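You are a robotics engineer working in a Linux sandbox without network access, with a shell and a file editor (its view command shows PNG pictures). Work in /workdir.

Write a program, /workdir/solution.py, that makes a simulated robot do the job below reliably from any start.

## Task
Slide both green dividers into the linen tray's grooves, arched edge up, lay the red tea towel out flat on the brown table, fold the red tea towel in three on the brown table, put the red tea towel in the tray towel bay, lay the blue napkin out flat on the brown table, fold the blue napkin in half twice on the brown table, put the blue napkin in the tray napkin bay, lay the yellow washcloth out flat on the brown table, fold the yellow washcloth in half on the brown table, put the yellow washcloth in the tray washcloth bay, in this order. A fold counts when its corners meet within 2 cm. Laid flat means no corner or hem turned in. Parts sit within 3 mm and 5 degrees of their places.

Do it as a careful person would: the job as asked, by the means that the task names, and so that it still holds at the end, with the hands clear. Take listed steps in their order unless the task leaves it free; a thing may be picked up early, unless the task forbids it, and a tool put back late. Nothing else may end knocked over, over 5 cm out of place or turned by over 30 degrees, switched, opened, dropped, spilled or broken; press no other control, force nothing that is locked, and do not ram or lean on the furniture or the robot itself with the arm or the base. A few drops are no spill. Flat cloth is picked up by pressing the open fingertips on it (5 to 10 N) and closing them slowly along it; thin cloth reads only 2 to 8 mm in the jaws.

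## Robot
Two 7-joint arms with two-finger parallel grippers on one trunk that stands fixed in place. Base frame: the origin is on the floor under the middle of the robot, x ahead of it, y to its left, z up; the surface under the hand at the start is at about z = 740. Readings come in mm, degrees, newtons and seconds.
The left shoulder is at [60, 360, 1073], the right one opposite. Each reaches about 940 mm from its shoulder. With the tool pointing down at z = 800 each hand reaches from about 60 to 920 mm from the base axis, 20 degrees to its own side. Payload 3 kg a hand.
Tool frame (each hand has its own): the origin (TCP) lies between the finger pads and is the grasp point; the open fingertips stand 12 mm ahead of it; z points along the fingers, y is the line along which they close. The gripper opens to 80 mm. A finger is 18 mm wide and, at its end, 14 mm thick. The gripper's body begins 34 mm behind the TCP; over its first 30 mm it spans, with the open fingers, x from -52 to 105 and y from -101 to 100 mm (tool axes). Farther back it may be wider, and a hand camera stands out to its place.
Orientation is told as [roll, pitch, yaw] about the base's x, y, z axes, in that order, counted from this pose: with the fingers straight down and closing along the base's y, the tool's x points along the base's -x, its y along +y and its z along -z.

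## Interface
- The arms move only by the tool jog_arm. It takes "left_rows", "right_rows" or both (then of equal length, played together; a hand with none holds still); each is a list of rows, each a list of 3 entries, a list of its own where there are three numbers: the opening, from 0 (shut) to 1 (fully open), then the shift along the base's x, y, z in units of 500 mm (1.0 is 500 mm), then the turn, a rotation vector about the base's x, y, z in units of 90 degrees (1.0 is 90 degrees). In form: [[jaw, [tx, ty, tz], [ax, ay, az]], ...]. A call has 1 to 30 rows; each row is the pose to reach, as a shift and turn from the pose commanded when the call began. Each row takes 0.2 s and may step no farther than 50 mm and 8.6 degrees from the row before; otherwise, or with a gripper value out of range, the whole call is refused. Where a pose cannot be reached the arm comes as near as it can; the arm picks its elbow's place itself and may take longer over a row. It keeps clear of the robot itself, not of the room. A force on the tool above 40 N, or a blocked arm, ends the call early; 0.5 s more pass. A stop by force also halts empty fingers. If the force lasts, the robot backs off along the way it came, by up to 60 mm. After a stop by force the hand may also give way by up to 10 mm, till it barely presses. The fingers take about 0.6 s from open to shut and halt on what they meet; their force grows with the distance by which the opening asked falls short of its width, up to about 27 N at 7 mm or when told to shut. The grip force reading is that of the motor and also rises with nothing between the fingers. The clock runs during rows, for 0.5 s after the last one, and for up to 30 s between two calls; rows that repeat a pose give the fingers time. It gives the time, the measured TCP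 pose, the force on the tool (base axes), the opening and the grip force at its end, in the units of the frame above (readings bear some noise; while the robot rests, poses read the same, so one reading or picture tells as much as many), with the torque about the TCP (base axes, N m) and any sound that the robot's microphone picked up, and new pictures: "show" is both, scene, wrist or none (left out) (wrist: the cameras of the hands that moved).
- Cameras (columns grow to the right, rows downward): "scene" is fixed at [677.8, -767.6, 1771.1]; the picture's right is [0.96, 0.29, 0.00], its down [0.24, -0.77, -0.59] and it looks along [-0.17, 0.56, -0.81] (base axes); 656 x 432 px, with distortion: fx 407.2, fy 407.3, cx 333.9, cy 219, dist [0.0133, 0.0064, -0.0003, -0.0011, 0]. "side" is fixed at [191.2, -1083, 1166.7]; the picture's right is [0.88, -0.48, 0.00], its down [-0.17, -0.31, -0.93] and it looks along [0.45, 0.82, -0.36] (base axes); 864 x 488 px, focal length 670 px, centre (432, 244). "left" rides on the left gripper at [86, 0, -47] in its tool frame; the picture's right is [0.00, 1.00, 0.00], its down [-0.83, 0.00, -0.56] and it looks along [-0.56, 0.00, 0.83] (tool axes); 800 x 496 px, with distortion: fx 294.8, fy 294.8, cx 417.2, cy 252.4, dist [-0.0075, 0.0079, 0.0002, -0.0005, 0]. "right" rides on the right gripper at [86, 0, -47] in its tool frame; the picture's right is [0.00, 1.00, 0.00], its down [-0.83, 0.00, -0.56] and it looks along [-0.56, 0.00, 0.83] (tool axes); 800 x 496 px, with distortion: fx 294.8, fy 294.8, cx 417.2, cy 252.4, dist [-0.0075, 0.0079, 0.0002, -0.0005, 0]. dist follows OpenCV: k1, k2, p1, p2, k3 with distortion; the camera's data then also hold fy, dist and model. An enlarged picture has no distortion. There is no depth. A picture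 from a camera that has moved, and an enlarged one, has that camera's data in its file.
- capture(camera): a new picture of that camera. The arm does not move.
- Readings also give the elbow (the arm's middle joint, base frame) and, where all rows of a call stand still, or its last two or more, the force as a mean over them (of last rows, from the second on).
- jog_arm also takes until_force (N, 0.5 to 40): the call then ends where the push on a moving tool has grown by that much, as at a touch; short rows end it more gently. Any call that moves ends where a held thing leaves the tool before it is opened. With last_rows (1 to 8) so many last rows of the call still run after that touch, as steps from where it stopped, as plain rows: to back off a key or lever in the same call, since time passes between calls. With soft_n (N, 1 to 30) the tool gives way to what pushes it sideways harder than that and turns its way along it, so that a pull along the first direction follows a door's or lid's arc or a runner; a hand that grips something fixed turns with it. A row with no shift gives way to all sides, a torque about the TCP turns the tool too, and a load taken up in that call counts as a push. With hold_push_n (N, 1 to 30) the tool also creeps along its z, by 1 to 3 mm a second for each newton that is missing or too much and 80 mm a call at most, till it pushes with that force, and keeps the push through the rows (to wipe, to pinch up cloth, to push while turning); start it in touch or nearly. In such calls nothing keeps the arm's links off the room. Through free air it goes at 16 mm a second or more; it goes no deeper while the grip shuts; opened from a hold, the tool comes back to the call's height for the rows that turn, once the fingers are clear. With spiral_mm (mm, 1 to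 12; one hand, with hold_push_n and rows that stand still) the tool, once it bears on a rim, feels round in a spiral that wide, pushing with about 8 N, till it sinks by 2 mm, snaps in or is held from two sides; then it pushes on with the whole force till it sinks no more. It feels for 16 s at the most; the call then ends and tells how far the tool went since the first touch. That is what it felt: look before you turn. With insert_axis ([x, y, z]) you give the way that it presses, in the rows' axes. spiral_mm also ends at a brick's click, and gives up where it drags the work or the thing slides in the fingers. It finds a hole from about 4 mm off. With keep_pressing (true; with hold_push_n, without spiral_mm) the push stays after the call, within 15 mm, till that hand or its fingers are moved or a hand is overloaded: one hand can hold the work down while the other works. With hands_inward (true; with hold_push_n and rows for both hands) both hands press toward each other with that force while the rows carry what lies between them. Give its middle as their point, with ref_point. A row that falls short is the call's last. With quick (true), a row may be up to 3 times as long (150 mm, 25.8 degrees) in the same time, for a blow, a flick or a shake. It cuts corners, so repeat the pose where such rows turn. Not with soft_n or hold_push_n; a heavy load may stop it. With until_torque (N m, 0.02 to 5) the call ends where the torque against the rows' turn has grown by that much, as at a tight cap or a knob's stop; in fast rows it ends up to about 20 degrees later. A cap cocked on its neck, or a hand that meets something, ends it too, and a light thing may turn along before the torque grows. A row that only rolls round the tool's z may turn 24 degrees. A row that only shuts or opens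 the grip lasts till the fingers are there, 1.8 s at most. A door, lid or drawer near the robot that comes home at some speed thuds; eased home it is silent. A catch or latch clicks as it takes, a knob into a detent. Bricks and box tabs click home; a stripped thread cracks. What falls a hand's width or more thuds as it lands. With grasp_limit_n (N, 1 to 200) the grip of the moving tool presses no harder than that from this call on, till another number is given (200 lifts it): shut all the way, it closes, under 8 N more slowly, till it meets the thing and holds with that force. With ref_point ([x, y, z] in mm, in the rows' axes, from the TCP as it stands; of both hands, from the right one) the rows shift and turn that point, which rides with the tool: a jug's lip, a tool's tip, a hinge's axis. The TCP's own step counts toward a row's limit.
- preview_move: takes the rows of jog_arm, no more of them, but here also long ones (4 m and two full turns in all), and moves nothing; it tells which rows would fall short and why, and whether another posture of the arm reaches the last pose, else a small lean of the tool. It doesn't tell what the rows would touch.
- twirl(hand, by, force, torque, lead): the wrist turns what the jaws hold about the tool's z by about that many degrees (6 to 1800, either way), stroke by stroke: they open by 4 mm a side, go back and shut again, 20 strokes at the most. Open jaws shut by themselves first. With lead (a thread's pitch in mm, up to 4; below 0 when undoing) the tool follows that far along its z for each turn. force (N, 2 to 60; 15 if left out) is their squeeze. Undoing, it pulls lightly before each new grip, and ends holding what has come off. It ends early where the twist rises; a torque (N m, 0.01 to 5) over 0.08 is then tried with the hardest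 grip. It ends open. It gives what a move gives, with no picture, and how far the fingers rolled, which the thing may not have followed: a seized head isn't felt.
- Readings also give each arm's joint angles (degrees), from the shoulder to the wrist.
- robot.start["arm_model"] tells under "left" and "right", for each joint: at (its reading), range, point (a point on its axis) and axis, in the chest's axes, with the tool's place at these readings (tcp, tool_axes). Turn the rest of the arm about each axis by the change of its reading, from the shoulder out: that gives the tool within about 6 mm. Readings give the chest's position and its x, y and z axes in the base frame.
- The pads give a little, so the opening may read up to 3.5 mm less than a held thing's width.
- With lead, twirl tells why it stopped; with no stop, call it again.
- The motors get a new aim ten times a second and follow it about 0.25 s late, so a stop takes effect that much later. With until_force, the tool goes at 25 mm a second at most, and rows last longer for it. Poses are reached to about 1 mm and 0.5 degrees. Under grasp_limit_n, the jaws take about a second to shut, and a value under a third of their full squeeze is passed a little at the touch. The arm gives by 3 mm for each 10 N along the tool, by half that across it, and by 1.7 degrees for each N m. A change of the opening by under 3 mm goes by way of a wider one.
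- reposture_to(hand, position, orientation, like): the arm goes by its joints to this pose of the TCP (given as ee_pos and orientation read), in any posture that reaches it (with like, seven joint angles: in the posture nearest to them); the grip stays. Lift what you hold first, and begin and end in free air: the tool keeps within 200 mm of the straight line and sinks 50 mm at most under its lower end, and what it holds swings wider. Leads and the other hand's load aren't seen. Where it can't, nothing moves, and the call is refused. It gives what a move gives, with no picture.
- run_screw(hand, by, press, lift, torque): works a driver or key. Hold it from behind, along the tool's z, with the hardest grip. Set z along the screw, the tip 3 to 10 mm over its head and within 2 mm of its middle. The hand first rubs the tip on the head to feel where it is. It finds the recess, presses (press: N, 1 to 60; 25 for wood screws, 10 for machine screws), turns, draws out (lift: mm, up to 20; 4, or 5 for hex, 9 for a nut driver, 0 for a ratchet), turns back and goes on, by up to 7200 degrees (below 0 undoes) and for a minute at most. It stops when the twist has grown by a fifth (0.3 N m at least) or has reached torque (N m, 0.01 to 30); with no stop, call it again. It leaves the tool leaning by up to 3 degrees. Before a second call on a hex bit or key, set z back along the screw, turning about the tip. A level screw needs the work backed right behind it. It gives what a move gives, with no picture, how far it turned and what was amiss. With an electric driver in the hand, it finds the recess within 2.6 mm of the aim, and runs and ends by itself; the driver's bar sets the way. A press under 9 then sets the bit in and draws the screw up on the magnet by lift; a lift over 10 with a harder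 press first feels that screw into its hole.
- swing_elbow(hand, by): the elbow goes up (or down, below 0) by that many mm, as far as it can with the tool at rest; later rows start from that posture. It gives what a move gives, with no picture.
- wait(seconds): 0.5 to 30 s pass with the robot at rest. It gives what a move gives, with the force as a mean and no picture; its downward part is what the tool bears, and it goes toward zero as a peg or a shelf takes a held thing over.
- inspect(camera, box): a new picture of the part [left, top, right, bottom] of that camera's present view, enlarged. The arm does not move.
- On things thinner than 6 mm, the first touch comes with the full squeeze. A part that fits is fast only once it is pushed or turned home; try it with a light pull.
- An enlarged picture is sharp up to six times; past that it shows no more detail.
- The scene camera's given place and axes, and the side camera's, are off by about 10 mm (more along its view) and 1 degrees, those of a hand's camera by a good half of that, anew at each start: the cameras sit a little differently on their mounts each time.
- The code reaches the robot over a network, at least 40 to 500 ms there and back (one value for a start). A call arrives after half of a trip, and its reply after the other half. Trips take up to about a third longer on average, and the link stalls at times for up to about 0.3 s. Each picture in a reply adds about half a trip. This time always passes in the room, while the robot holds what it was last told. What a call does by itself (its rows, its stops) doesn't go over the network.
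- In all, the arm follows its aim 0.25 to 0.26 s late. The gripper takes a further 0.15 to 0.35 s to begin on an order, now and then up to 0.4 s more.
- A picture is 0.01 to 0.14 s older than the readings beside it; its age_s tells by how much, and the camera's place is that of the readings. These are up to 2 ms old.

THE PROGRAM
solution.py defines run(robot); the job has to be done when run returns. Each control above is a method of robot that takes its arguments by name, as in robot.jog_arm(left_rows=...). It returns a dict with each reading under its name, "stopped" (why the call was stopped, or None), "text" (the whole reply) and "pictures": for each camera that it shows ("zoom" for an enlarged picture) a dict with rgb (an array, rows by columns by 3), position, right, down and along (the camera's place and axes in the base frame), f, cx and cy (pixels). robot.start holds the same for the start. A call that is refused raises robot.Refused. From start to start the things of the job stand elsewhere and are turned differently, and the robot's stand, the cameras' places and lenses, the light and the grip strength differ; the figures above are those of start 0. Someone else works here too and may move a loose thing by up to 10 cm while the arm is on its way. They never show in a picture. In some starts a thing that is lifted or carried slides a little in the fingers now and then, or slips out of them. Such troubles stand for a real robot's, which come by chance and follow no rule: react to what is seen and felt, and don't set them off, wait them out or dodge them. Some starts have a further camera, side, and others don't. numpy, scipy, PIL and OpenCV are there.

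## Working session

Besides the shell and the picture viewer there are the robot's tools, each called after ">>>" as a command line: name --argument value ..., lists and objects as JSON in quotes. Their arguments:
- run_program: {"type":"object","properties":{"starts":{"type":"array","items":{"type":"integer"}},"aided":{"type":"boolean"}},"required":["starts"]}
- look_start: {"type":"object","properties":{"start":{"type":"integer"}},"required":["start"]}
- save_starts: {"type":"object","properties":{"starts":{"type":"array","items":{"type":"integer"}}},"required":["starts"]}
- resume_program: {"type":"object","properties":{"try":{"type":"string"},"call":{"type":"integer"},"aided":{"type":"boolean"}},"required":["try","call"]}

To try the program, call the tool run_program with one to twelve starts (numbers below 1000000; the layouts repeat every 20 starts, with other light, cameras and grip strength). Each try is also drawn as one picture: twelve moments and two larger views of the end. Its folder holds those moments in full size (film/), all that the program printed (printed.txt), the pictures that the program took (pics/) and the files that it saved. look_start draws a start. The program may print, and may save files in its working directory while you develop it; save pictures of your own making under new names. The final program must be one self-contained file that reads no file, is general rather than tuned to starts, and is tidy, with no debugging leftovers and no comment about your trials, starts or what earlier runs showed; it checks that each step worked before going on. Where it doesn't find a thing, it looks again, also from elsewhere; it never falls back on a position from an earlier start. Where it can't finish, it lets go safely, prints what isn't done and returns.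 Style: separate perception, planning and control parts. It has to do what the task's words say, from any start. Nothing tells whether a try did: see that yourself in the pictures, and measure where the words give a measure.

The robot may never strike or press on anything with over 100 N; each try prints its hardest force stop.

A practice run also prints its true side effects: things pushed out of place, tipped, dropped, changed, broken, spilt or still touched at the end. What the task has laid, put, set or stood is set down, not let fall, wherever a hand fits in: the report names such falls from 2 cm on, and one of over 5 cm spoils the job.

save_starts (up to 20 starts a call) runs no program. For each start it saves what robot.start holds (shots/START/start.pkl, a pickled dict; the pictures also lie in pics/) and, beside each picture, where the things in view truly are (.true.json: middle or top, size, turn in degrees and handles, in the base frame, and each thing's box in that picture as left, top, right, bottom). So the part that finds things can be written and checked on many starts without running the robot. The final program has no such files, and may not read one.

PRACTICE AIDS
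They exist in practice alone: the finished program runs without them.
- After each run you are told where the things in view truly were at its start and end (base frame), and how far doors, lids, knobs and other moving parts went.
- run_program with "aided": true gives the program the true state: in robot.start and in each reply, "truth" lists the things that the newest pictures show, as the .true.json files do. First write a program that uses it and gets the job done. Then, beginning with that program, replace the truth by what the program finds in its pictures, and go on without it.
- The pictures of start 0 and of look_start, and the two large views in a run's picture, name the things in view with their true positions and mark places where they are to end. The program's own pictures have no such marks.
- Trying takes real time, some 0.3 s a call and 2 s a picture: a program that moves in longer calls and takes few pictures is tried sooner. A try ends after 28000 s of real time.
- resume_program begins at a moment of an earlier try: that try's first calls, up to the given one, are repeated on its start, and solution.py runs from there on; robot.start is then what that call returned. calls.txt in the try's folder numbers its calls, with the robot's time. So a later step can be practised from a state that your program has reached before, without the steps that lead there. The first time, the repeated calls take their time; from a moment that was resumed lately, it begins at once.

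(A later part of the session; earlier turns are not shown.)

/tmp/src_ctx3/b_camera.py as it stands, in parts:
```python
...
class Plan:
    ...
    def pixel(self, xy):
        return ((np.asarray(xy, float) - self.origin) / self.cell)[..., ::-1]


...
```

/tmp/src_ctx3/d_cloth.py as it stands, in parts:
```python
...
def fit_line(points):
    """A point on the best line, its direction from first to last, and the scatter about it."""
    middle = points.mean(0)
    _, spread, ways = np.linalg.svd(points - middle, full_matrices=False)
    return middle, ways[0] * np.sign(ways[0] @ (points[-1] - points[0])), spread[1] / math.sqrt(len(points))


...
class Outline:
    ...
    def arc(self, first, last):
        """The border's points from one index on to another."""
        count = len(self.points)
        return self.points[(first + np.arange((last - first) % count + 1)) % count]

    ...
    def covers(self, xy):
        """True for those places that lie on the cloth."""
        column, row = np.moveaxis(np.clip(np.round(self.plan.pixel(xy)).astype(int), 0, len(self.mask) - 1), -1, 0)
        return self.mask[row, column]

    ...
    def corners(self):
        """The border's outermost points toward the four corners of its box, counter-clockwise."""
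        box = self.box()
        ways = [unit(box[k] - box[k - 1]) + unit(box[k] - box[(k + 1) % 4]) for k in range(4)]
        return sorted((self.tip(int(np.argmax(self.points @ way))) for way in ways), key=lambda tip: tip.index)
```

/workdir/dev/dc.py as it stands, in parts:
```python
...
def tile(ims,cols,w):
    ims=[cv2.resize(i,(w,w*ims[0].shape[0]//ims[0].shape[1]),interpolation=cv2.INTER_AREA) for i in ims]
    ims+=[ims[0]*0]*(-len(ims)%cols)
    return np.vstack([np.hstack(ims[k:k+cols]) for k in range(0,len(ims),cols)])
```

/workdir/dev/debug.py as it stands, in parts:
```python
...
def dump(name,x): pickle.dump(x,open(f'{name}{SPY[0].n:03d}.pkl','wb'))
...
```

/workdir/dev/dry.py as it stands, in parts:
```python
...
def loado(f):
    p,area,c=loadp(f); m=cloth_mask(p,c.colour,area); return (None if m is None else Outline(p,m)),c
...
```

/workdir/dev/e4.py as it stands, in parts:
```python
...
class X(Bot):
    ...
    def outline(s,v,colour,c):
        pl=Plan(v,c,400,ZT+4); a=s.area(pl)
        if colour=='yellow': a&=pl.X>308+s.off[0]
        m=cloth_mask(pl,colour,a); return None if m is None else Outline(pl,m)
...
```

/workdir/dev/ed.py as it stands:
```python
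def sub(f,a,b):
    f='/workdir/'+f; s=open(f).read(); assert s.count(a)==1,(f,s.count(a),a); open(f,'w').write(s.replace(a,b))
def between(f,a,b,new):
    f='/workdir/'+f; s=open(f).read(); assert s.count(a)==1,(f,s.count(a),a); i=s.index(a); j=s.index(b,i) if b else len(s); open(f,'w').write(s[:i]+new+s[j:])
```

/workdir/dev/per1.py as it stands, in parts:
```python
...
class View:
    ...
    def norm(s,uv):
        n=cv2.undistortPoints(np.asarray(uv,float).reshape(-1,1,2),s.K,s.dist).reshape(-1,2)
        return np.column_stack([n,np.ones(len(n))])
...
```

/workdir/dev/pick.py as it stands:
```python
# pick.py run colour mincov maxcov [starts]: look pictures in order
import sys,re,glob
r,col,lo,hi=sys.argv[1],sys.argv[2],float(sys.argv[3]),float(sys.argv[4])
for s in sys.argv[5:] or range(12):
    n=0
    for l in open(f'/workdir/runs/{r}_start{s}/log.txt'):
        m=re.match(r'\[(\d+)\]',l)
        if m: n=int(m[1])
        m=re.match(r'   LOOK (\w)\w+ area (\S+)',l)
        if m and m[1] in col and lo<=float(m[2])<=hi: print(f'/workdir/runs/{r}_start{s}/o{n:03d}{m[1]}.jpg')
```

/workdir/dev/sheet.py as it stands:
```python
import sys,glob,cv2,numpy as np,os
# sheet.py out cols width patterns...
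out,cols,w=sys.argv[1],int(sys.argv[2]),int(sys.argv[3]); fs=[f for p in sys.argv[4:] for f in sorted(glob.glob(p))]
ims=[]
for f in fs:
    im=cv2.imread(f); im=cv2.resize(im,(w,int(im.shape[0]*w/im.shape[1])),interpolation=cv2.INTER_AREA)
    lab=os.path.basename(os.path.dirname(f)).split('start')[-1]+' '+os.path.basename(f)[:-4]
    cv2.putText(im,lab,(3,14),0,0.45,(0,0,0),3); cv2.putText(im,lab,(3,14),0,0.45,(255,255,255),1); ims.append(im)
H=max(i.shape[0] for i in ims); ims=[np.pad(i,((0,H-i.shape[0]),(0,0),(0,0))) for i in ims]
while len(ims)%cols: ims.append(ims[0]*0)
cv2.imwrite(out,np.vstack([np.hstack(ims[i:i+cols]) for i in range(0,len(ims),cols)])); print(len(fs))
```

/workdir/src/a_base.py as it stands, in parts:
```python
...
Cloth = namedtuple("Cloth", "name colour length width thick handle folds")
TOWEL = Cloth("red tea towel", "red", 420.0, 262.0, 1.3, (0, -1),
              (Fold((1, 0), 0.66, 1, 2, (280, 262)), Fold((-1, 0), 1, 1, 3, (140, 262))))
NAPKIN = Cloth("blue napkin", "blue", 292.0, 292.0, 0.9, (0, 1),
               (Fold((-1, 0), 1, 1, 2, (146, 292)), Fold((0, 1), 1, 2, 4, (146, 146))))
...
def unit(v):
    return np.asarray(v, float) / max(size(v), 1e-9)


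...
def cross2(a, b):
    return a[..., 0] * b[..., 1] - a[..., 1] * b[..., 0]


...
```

View /workdir/v/a.png

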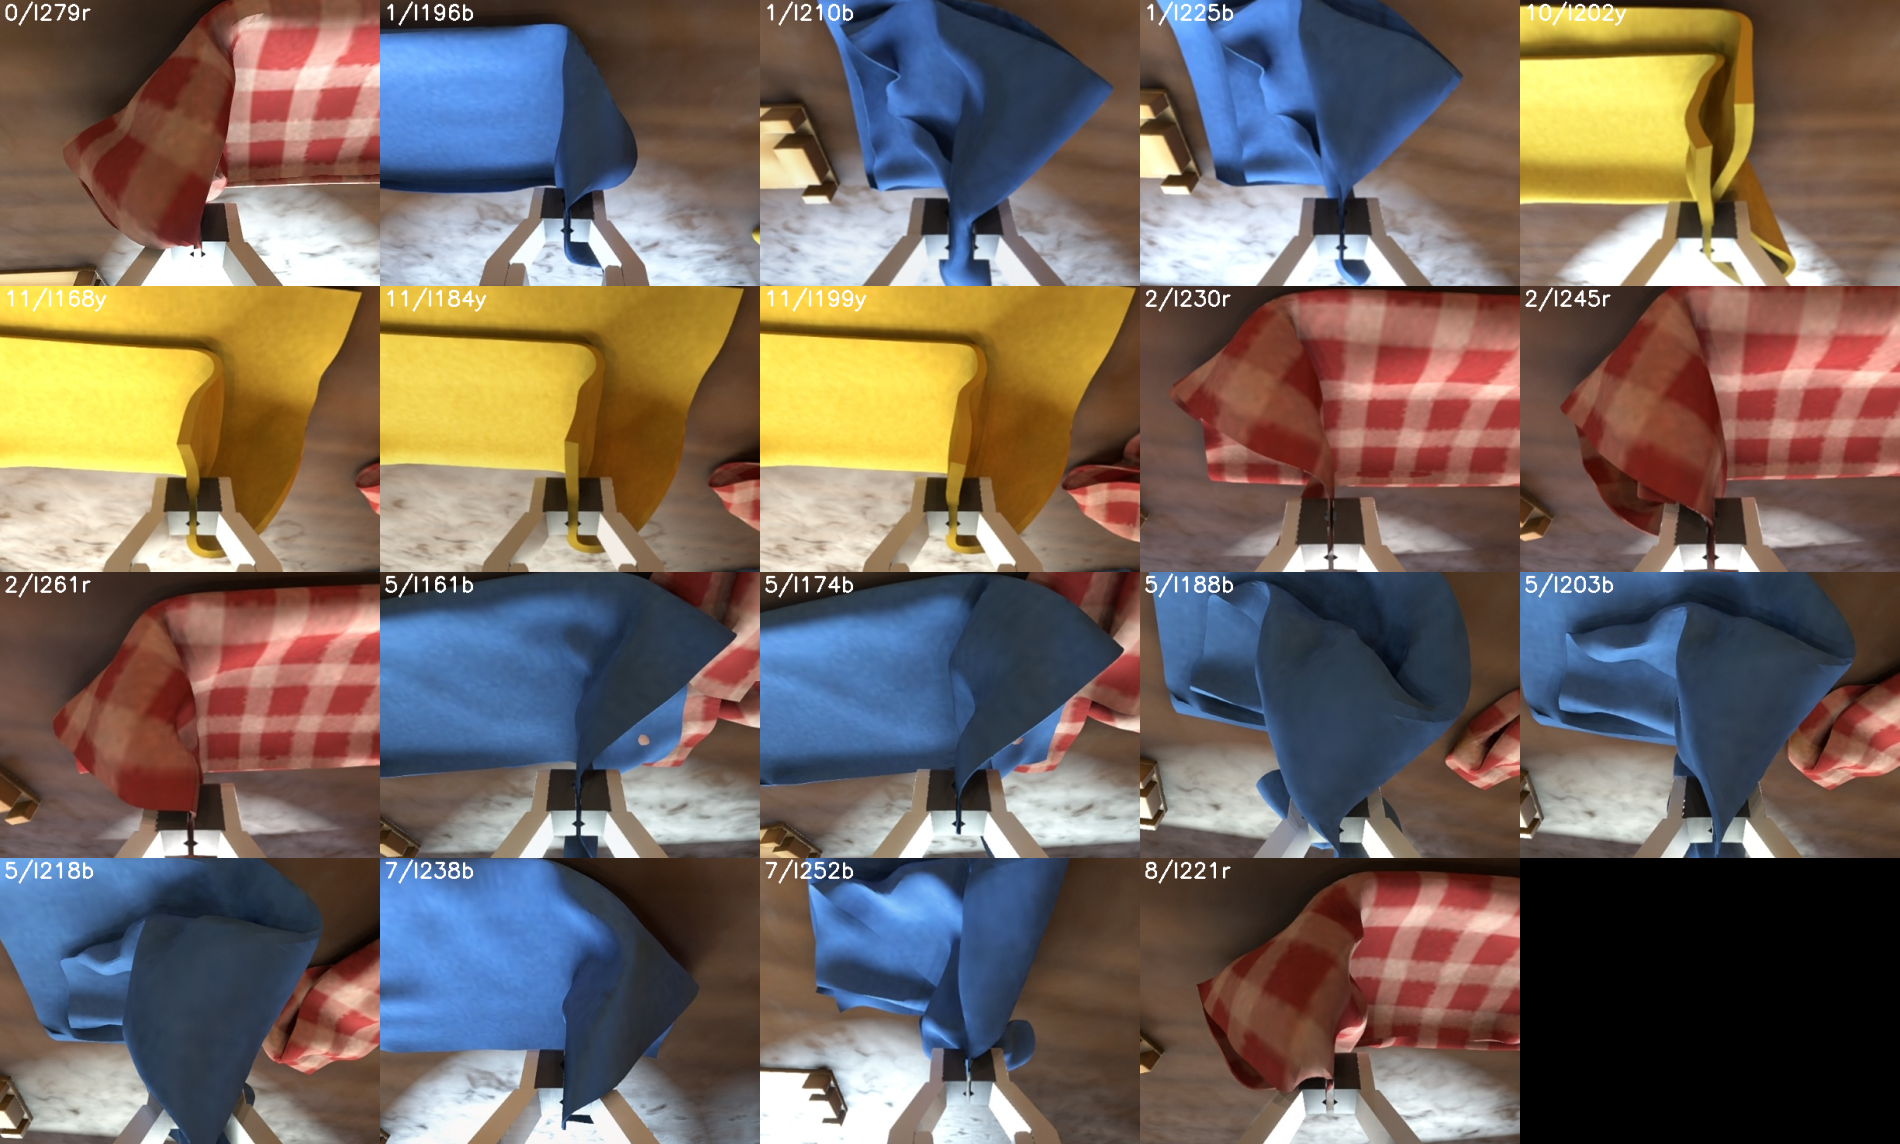

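View /workdir/v/b.png

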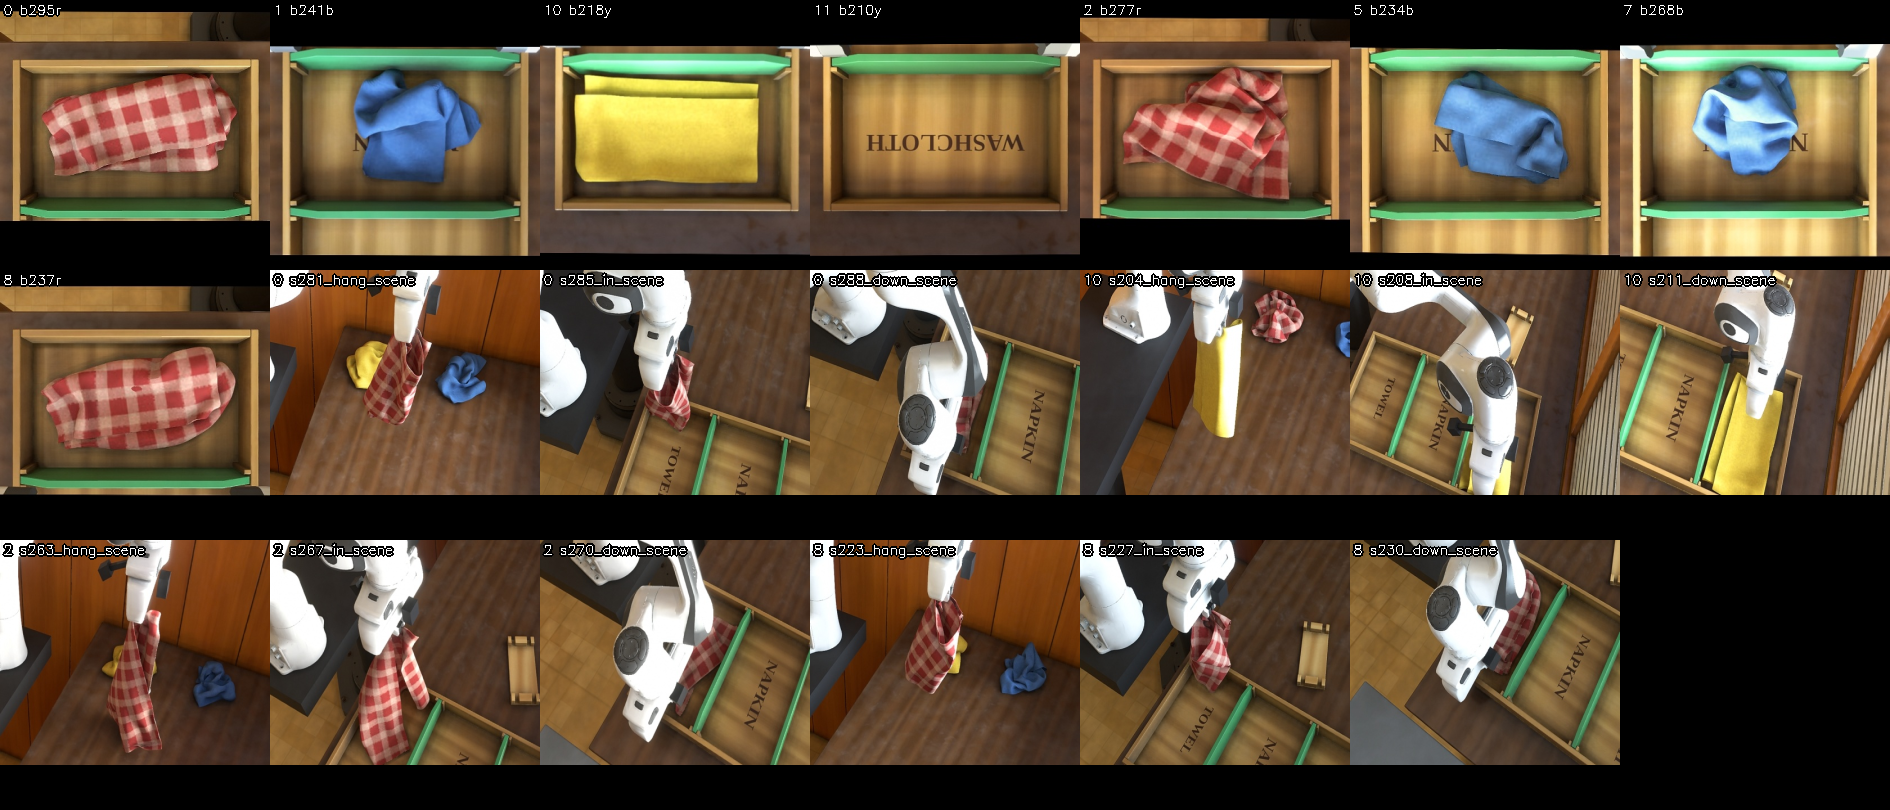

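```bash
cd /workdir && python3 dev/sheet.py v/b.png 7 270 $(ls runs/010_start*/b[0-9]*[rb].jpg) $(ls runs/013_start{1,5,7}/s*_hang_s*.jpg runs/010_start{2,3,6,7,10}/s*_hang_side.jpg 2>/dev/null| sort | head -19); grep -h "PINCH lay_in" runs/010_start*/log.txt | sort | uniq -c | sort -rn | awk '{printf "%s%s ", $4,$5}'; grep -h "PINCH shift" runs/013_start*/log.txt | awk '{printf "%s ", $4}'
```

```text
28
True[4.4] True[2.6] True[19.5] False[0.1] True[8.2] True[8.1] True[7.0] True[6.3] True[4.9] True[4.3] True[4.0] True[3.7] True[3.5] True[3.2] True[2.4] True[2.0] True[19.7] True[1.9] True[1.8] False[2.6] False[0.2] False[0.0] [6.0] [6.8] [2.9] [6.4] [4.9] [6.2] [6.9] [2.2] [3.0] [6.3] [1.1] [0.1] [0.9] [2.2] [8.0] [1.9] [2.7] [8.4] [1.9] [7.8] [9.2] [3.2] [8.1] [2.1] [0.7] [2.2] [8.6] [2.2] [8.7] [2.6] [8.0] [1.7] 
```

View /workdir/v/b.png

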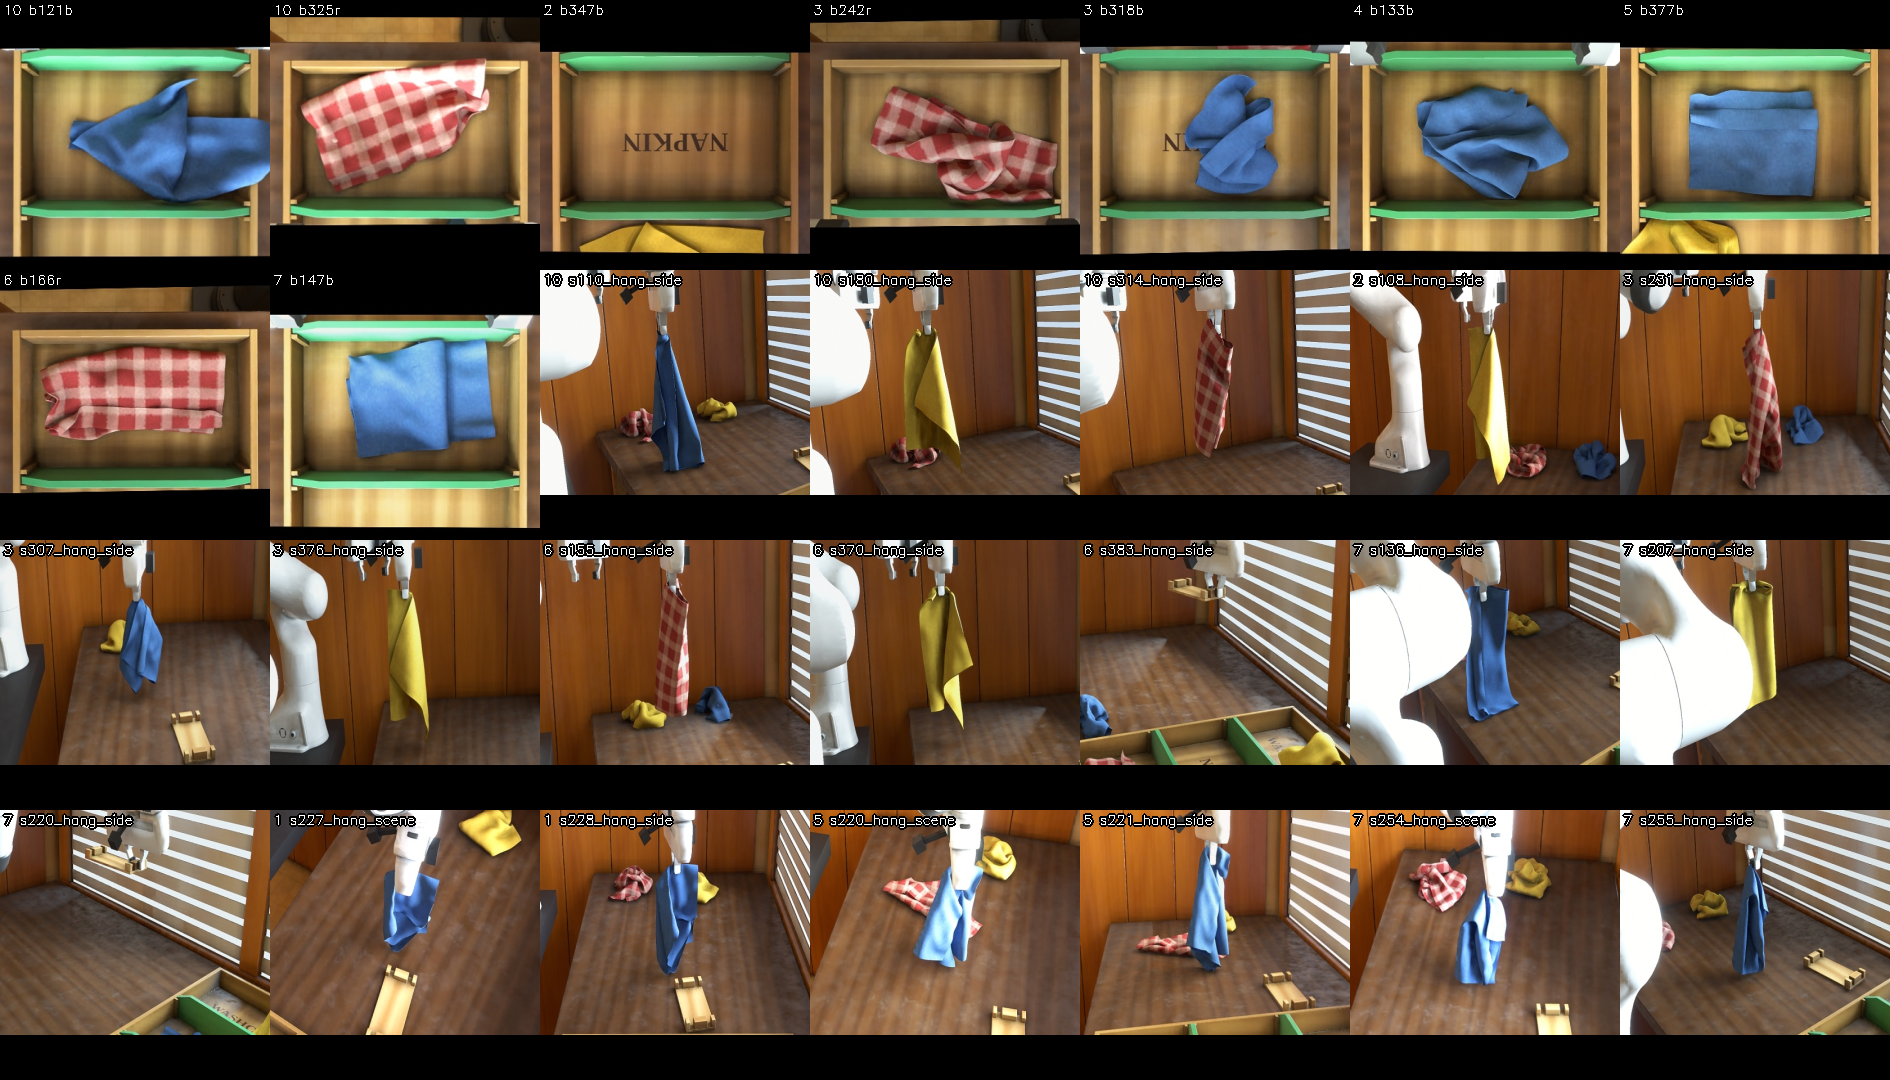

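```bash
cd /workdir && PYTHONPATH=dev python3 - <<'E'
from ed import *
sub('src/a_base.py','420.0, 262.0, 1.3','420.0, 252.0, 1.3')
sub('src/a_base.py','292.0, 292.0, 0.9','290.0, 290.0, 0.9')
open('src/d_cloth.py','a').write('''

class Frame:
    """The four-sided figure that an outline's straight sides make, and how far the outline strays."""

    def __init__(self, outline, way=(1, 0)):
        tips = outline.corners()
        first = max(range(4), key=lambda k: (tips[k - 1].at + tips[k].at) @ way)
        self.tips = [tips[(first + k) % 4] for k in (-2, -1, 0, 1)]
        arcs = [outline.arc(self.tips[k - 1].index, self.tips[k].index) for k in range(4)]
        lines = [fit_line(arc[len(arc) // 8:len(arc) - len(arc) // 8]) for arc in arcs]
        self.corners = np.array([a + u * cross2(b - a, v) / max(cross2(u, v), 0.1)
                                 for (a, u, _), (b, v, _) in zip(lines, lines[1:] + lines[:1])])
        self.sides = np.linalg.norm(self.corners - np.roll(self.corners, 1, 0), axis=1)
        self.cut = np.array([np.linalg.norm(outline.points - corner, axis=1).min() * (not outline.covers(corner))
                             for corner in self.corners])
        self.bulge = max(abs(cross2(way, arc - at)).max() for arc, (at, way, _) in zip(arcs, lines))
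''')
E
dev/build.sh; cat > /tmp/d4.py <<'E'
exec(open('/workdir/dev/dry.py').read())
import subprocess
R=[]
for f in subprocess.check_output('python3 /workdir/dev/pick.py 013 rby 0.85 2',shell=True,text=True).split():
    p=f[:-9]+'p'+f[-8:-5]+'.pkl'; o,c=loado(p); F=Frame(o)
    s=F.sides if c is not TOWEL or F.sides[1]>F.sides[0] else np.roll(F.sides,1)
    R.append((c.colour,p[23:],(s-(c.width,c.length)*2).round(),F.cut.round(),round(F.bulge),o,F))
pickle.dump([r[:5] for r in R],open('/tmp/flat.pkl','wb'))
ims=[]
for col,name,d,cut,b,o,F in sorted(R,key=lambda r:-r[3].max())[:32]:
    k=np.argmax(cut); q=np.round(o.plan.pixel(F.corners[k]+15*unit(o.centre-F.corners[k]))).astype(int)
    im=cv2.resize(o.plan.rgb[q[1]-40:q[1]+40,q[0]-40:q[0]+40,::-1],(230,230),interpolation=cv2.INTER_CUBIC); cv2.putText(im,f'{cut.max():.0f} {name[:-4]}',(3,20),0,0.6,(0,255,0),2); ims.append(im)
cv2.imwrite('/workdir/v/a.png',tile(ims,8,230))
for col in C: print(col,' | '.join(f'{n[:-4]} {d[0]:.0f},{d[2]:.0f} {d[1]:.0f},{d[3]:.0f} c{cut.max():.0f} b{b}' for c,n,d,cut,b,_,_ in R if c==col))
E
python3 /tmp/d4.py
```

```text
red 0/p196 -7,5 -23,-3 c7 b7 | 0/p218 0,1 -21,-13 c8 b8 | 0/p233 3,4 -27,-24 c3 b5 | 0/p247 2,3 -28,-30 c6 b5 | 1/p299 1,-3 -9,-7 c3 b5 | 1/p313 2,2 -28,-20 c3 b5 | 1/p327 4,3 -31,-20 c2 b5 | 1/p344 2,0 -20,-12 c11 b10 | 2/p151 4,-1 -11,-7 c5 b4 | 2/p165 1,3 -10,-15 c7 b11 | 2/p179 2,4 -10,-14 c8 b10 | 2/p194 2,0 -7,-10 c5 b5 | 2/p197 2,-0 -7,-10 c6 b5 | 4/p153 3,-3 -40,-37 c5 b6 | 4/p165 5,-1 -43,-45 c6 b8 | 4/p179 6,-2 -46,-46 c3 b7 | 4/p193 -4,8 -28,-34 c5 b11 | 4/p207 -2,8 -37,-43 c7 b12 | 4/p221 6,4 -39,-39 c5 b13 | 4/p250 -3,7 -32,-33 c12 b13 | 4/p264 3,8 -27,-48 c6 b20 | 5/p306 4,-1 -12,-12 c2 b10 | 5/p320 -1,2 -27,-25 c19 b20 | 5/p334 3,3 -16,-6 c18 b19 | 5/p348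 4,3 -7,-7 c17 b18 | 6/p250 -6,-1 -8,-4 c5 b5 | 7/p324 -2,-0 -10,-13 c7 b7 | 7/p338 2,1 -13,-9 c6 b6 | 8/p132 -1,-0 -10,-7 c6 b6 | 8/p146 2,0 -15,-20 c16 b15 | 8/p160 0,-0 -8,-11 c14 b15 | 8/p174 2,2 -15,-11 c14 b14 | 8/p188 3,-0 -28,-29 c8 b8 | 10/p266 1,5 -10,-7 c8 b9
blue 1/p137 7,-10 1,-0 c10 b8 | 1/p152 2,3 4,0 c9 b11 | 1/p164 -4,-2 7,0 c12 b12 | 1/p178 5,2 -12,-11 c9 b7 | 3/p262 -1,3 5,-24 c26 b23 | 3/p276 5,5 1,-12 c22 b23 | 3/p290 3,6 5,-9 c22 b23 | 5/p129 1,-4 -6,0 c7 b8 | 5/p143 -1,-1 2,0 c7 b6 | 6/p312 1,-5 -2,-2 c13 b11 | 6/p326 -8,7 8,-7 c14 b10 | 7/p138 4,-8 -7,4 c9 b8 | 7/p152 2,0 -2,5 c18 b23 | 7/p166 1,-1 -17,-3 c17 b19 | 7/p180 2,-0 -16,-6 c16 b17 | 7/p194 -20,12 5,-13 c14 b15 | 7/p208 4,-2 -1,-7 c9 b10 | 8/p293 -4,-5 -1,-7 c9 b10 | 8/p307 -4,0 1,-2 c9 b8 | 8/p321 0,2 -5,3 c10 b9 | 8/p335 3,-2 2,-3 c7 b7 | 8/p349 2,-0 -1,-5 c8 b8 | 9/p186 6,-1 3,-6 c14 b14 | 9/p200 -23,3 -25,-0 c14 b22 | 9/p215 5,-0 -9,-7 c10 b8 | 9/p229 -1,6 -9,-6 c10 b9 | 9/p243 3,0 1,1 c11 b8 | 9/p257 4,2 -3,3 c9 b8 | 9/p271 -4,9 -9,-6 c11 b15
yellow 10/p141 -45,13 12,-37 c16 b26 | 10/p156 -8,3 7,7 c5 b4 | 10/p169 0,2 -6,1 c5 b7 | 10/p183 -1,0 7,8 c4 b4 | 11/p136 -1,1 12,9 c4 b3 | 11/p148 2,2 -8,-10 c8 b9
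```

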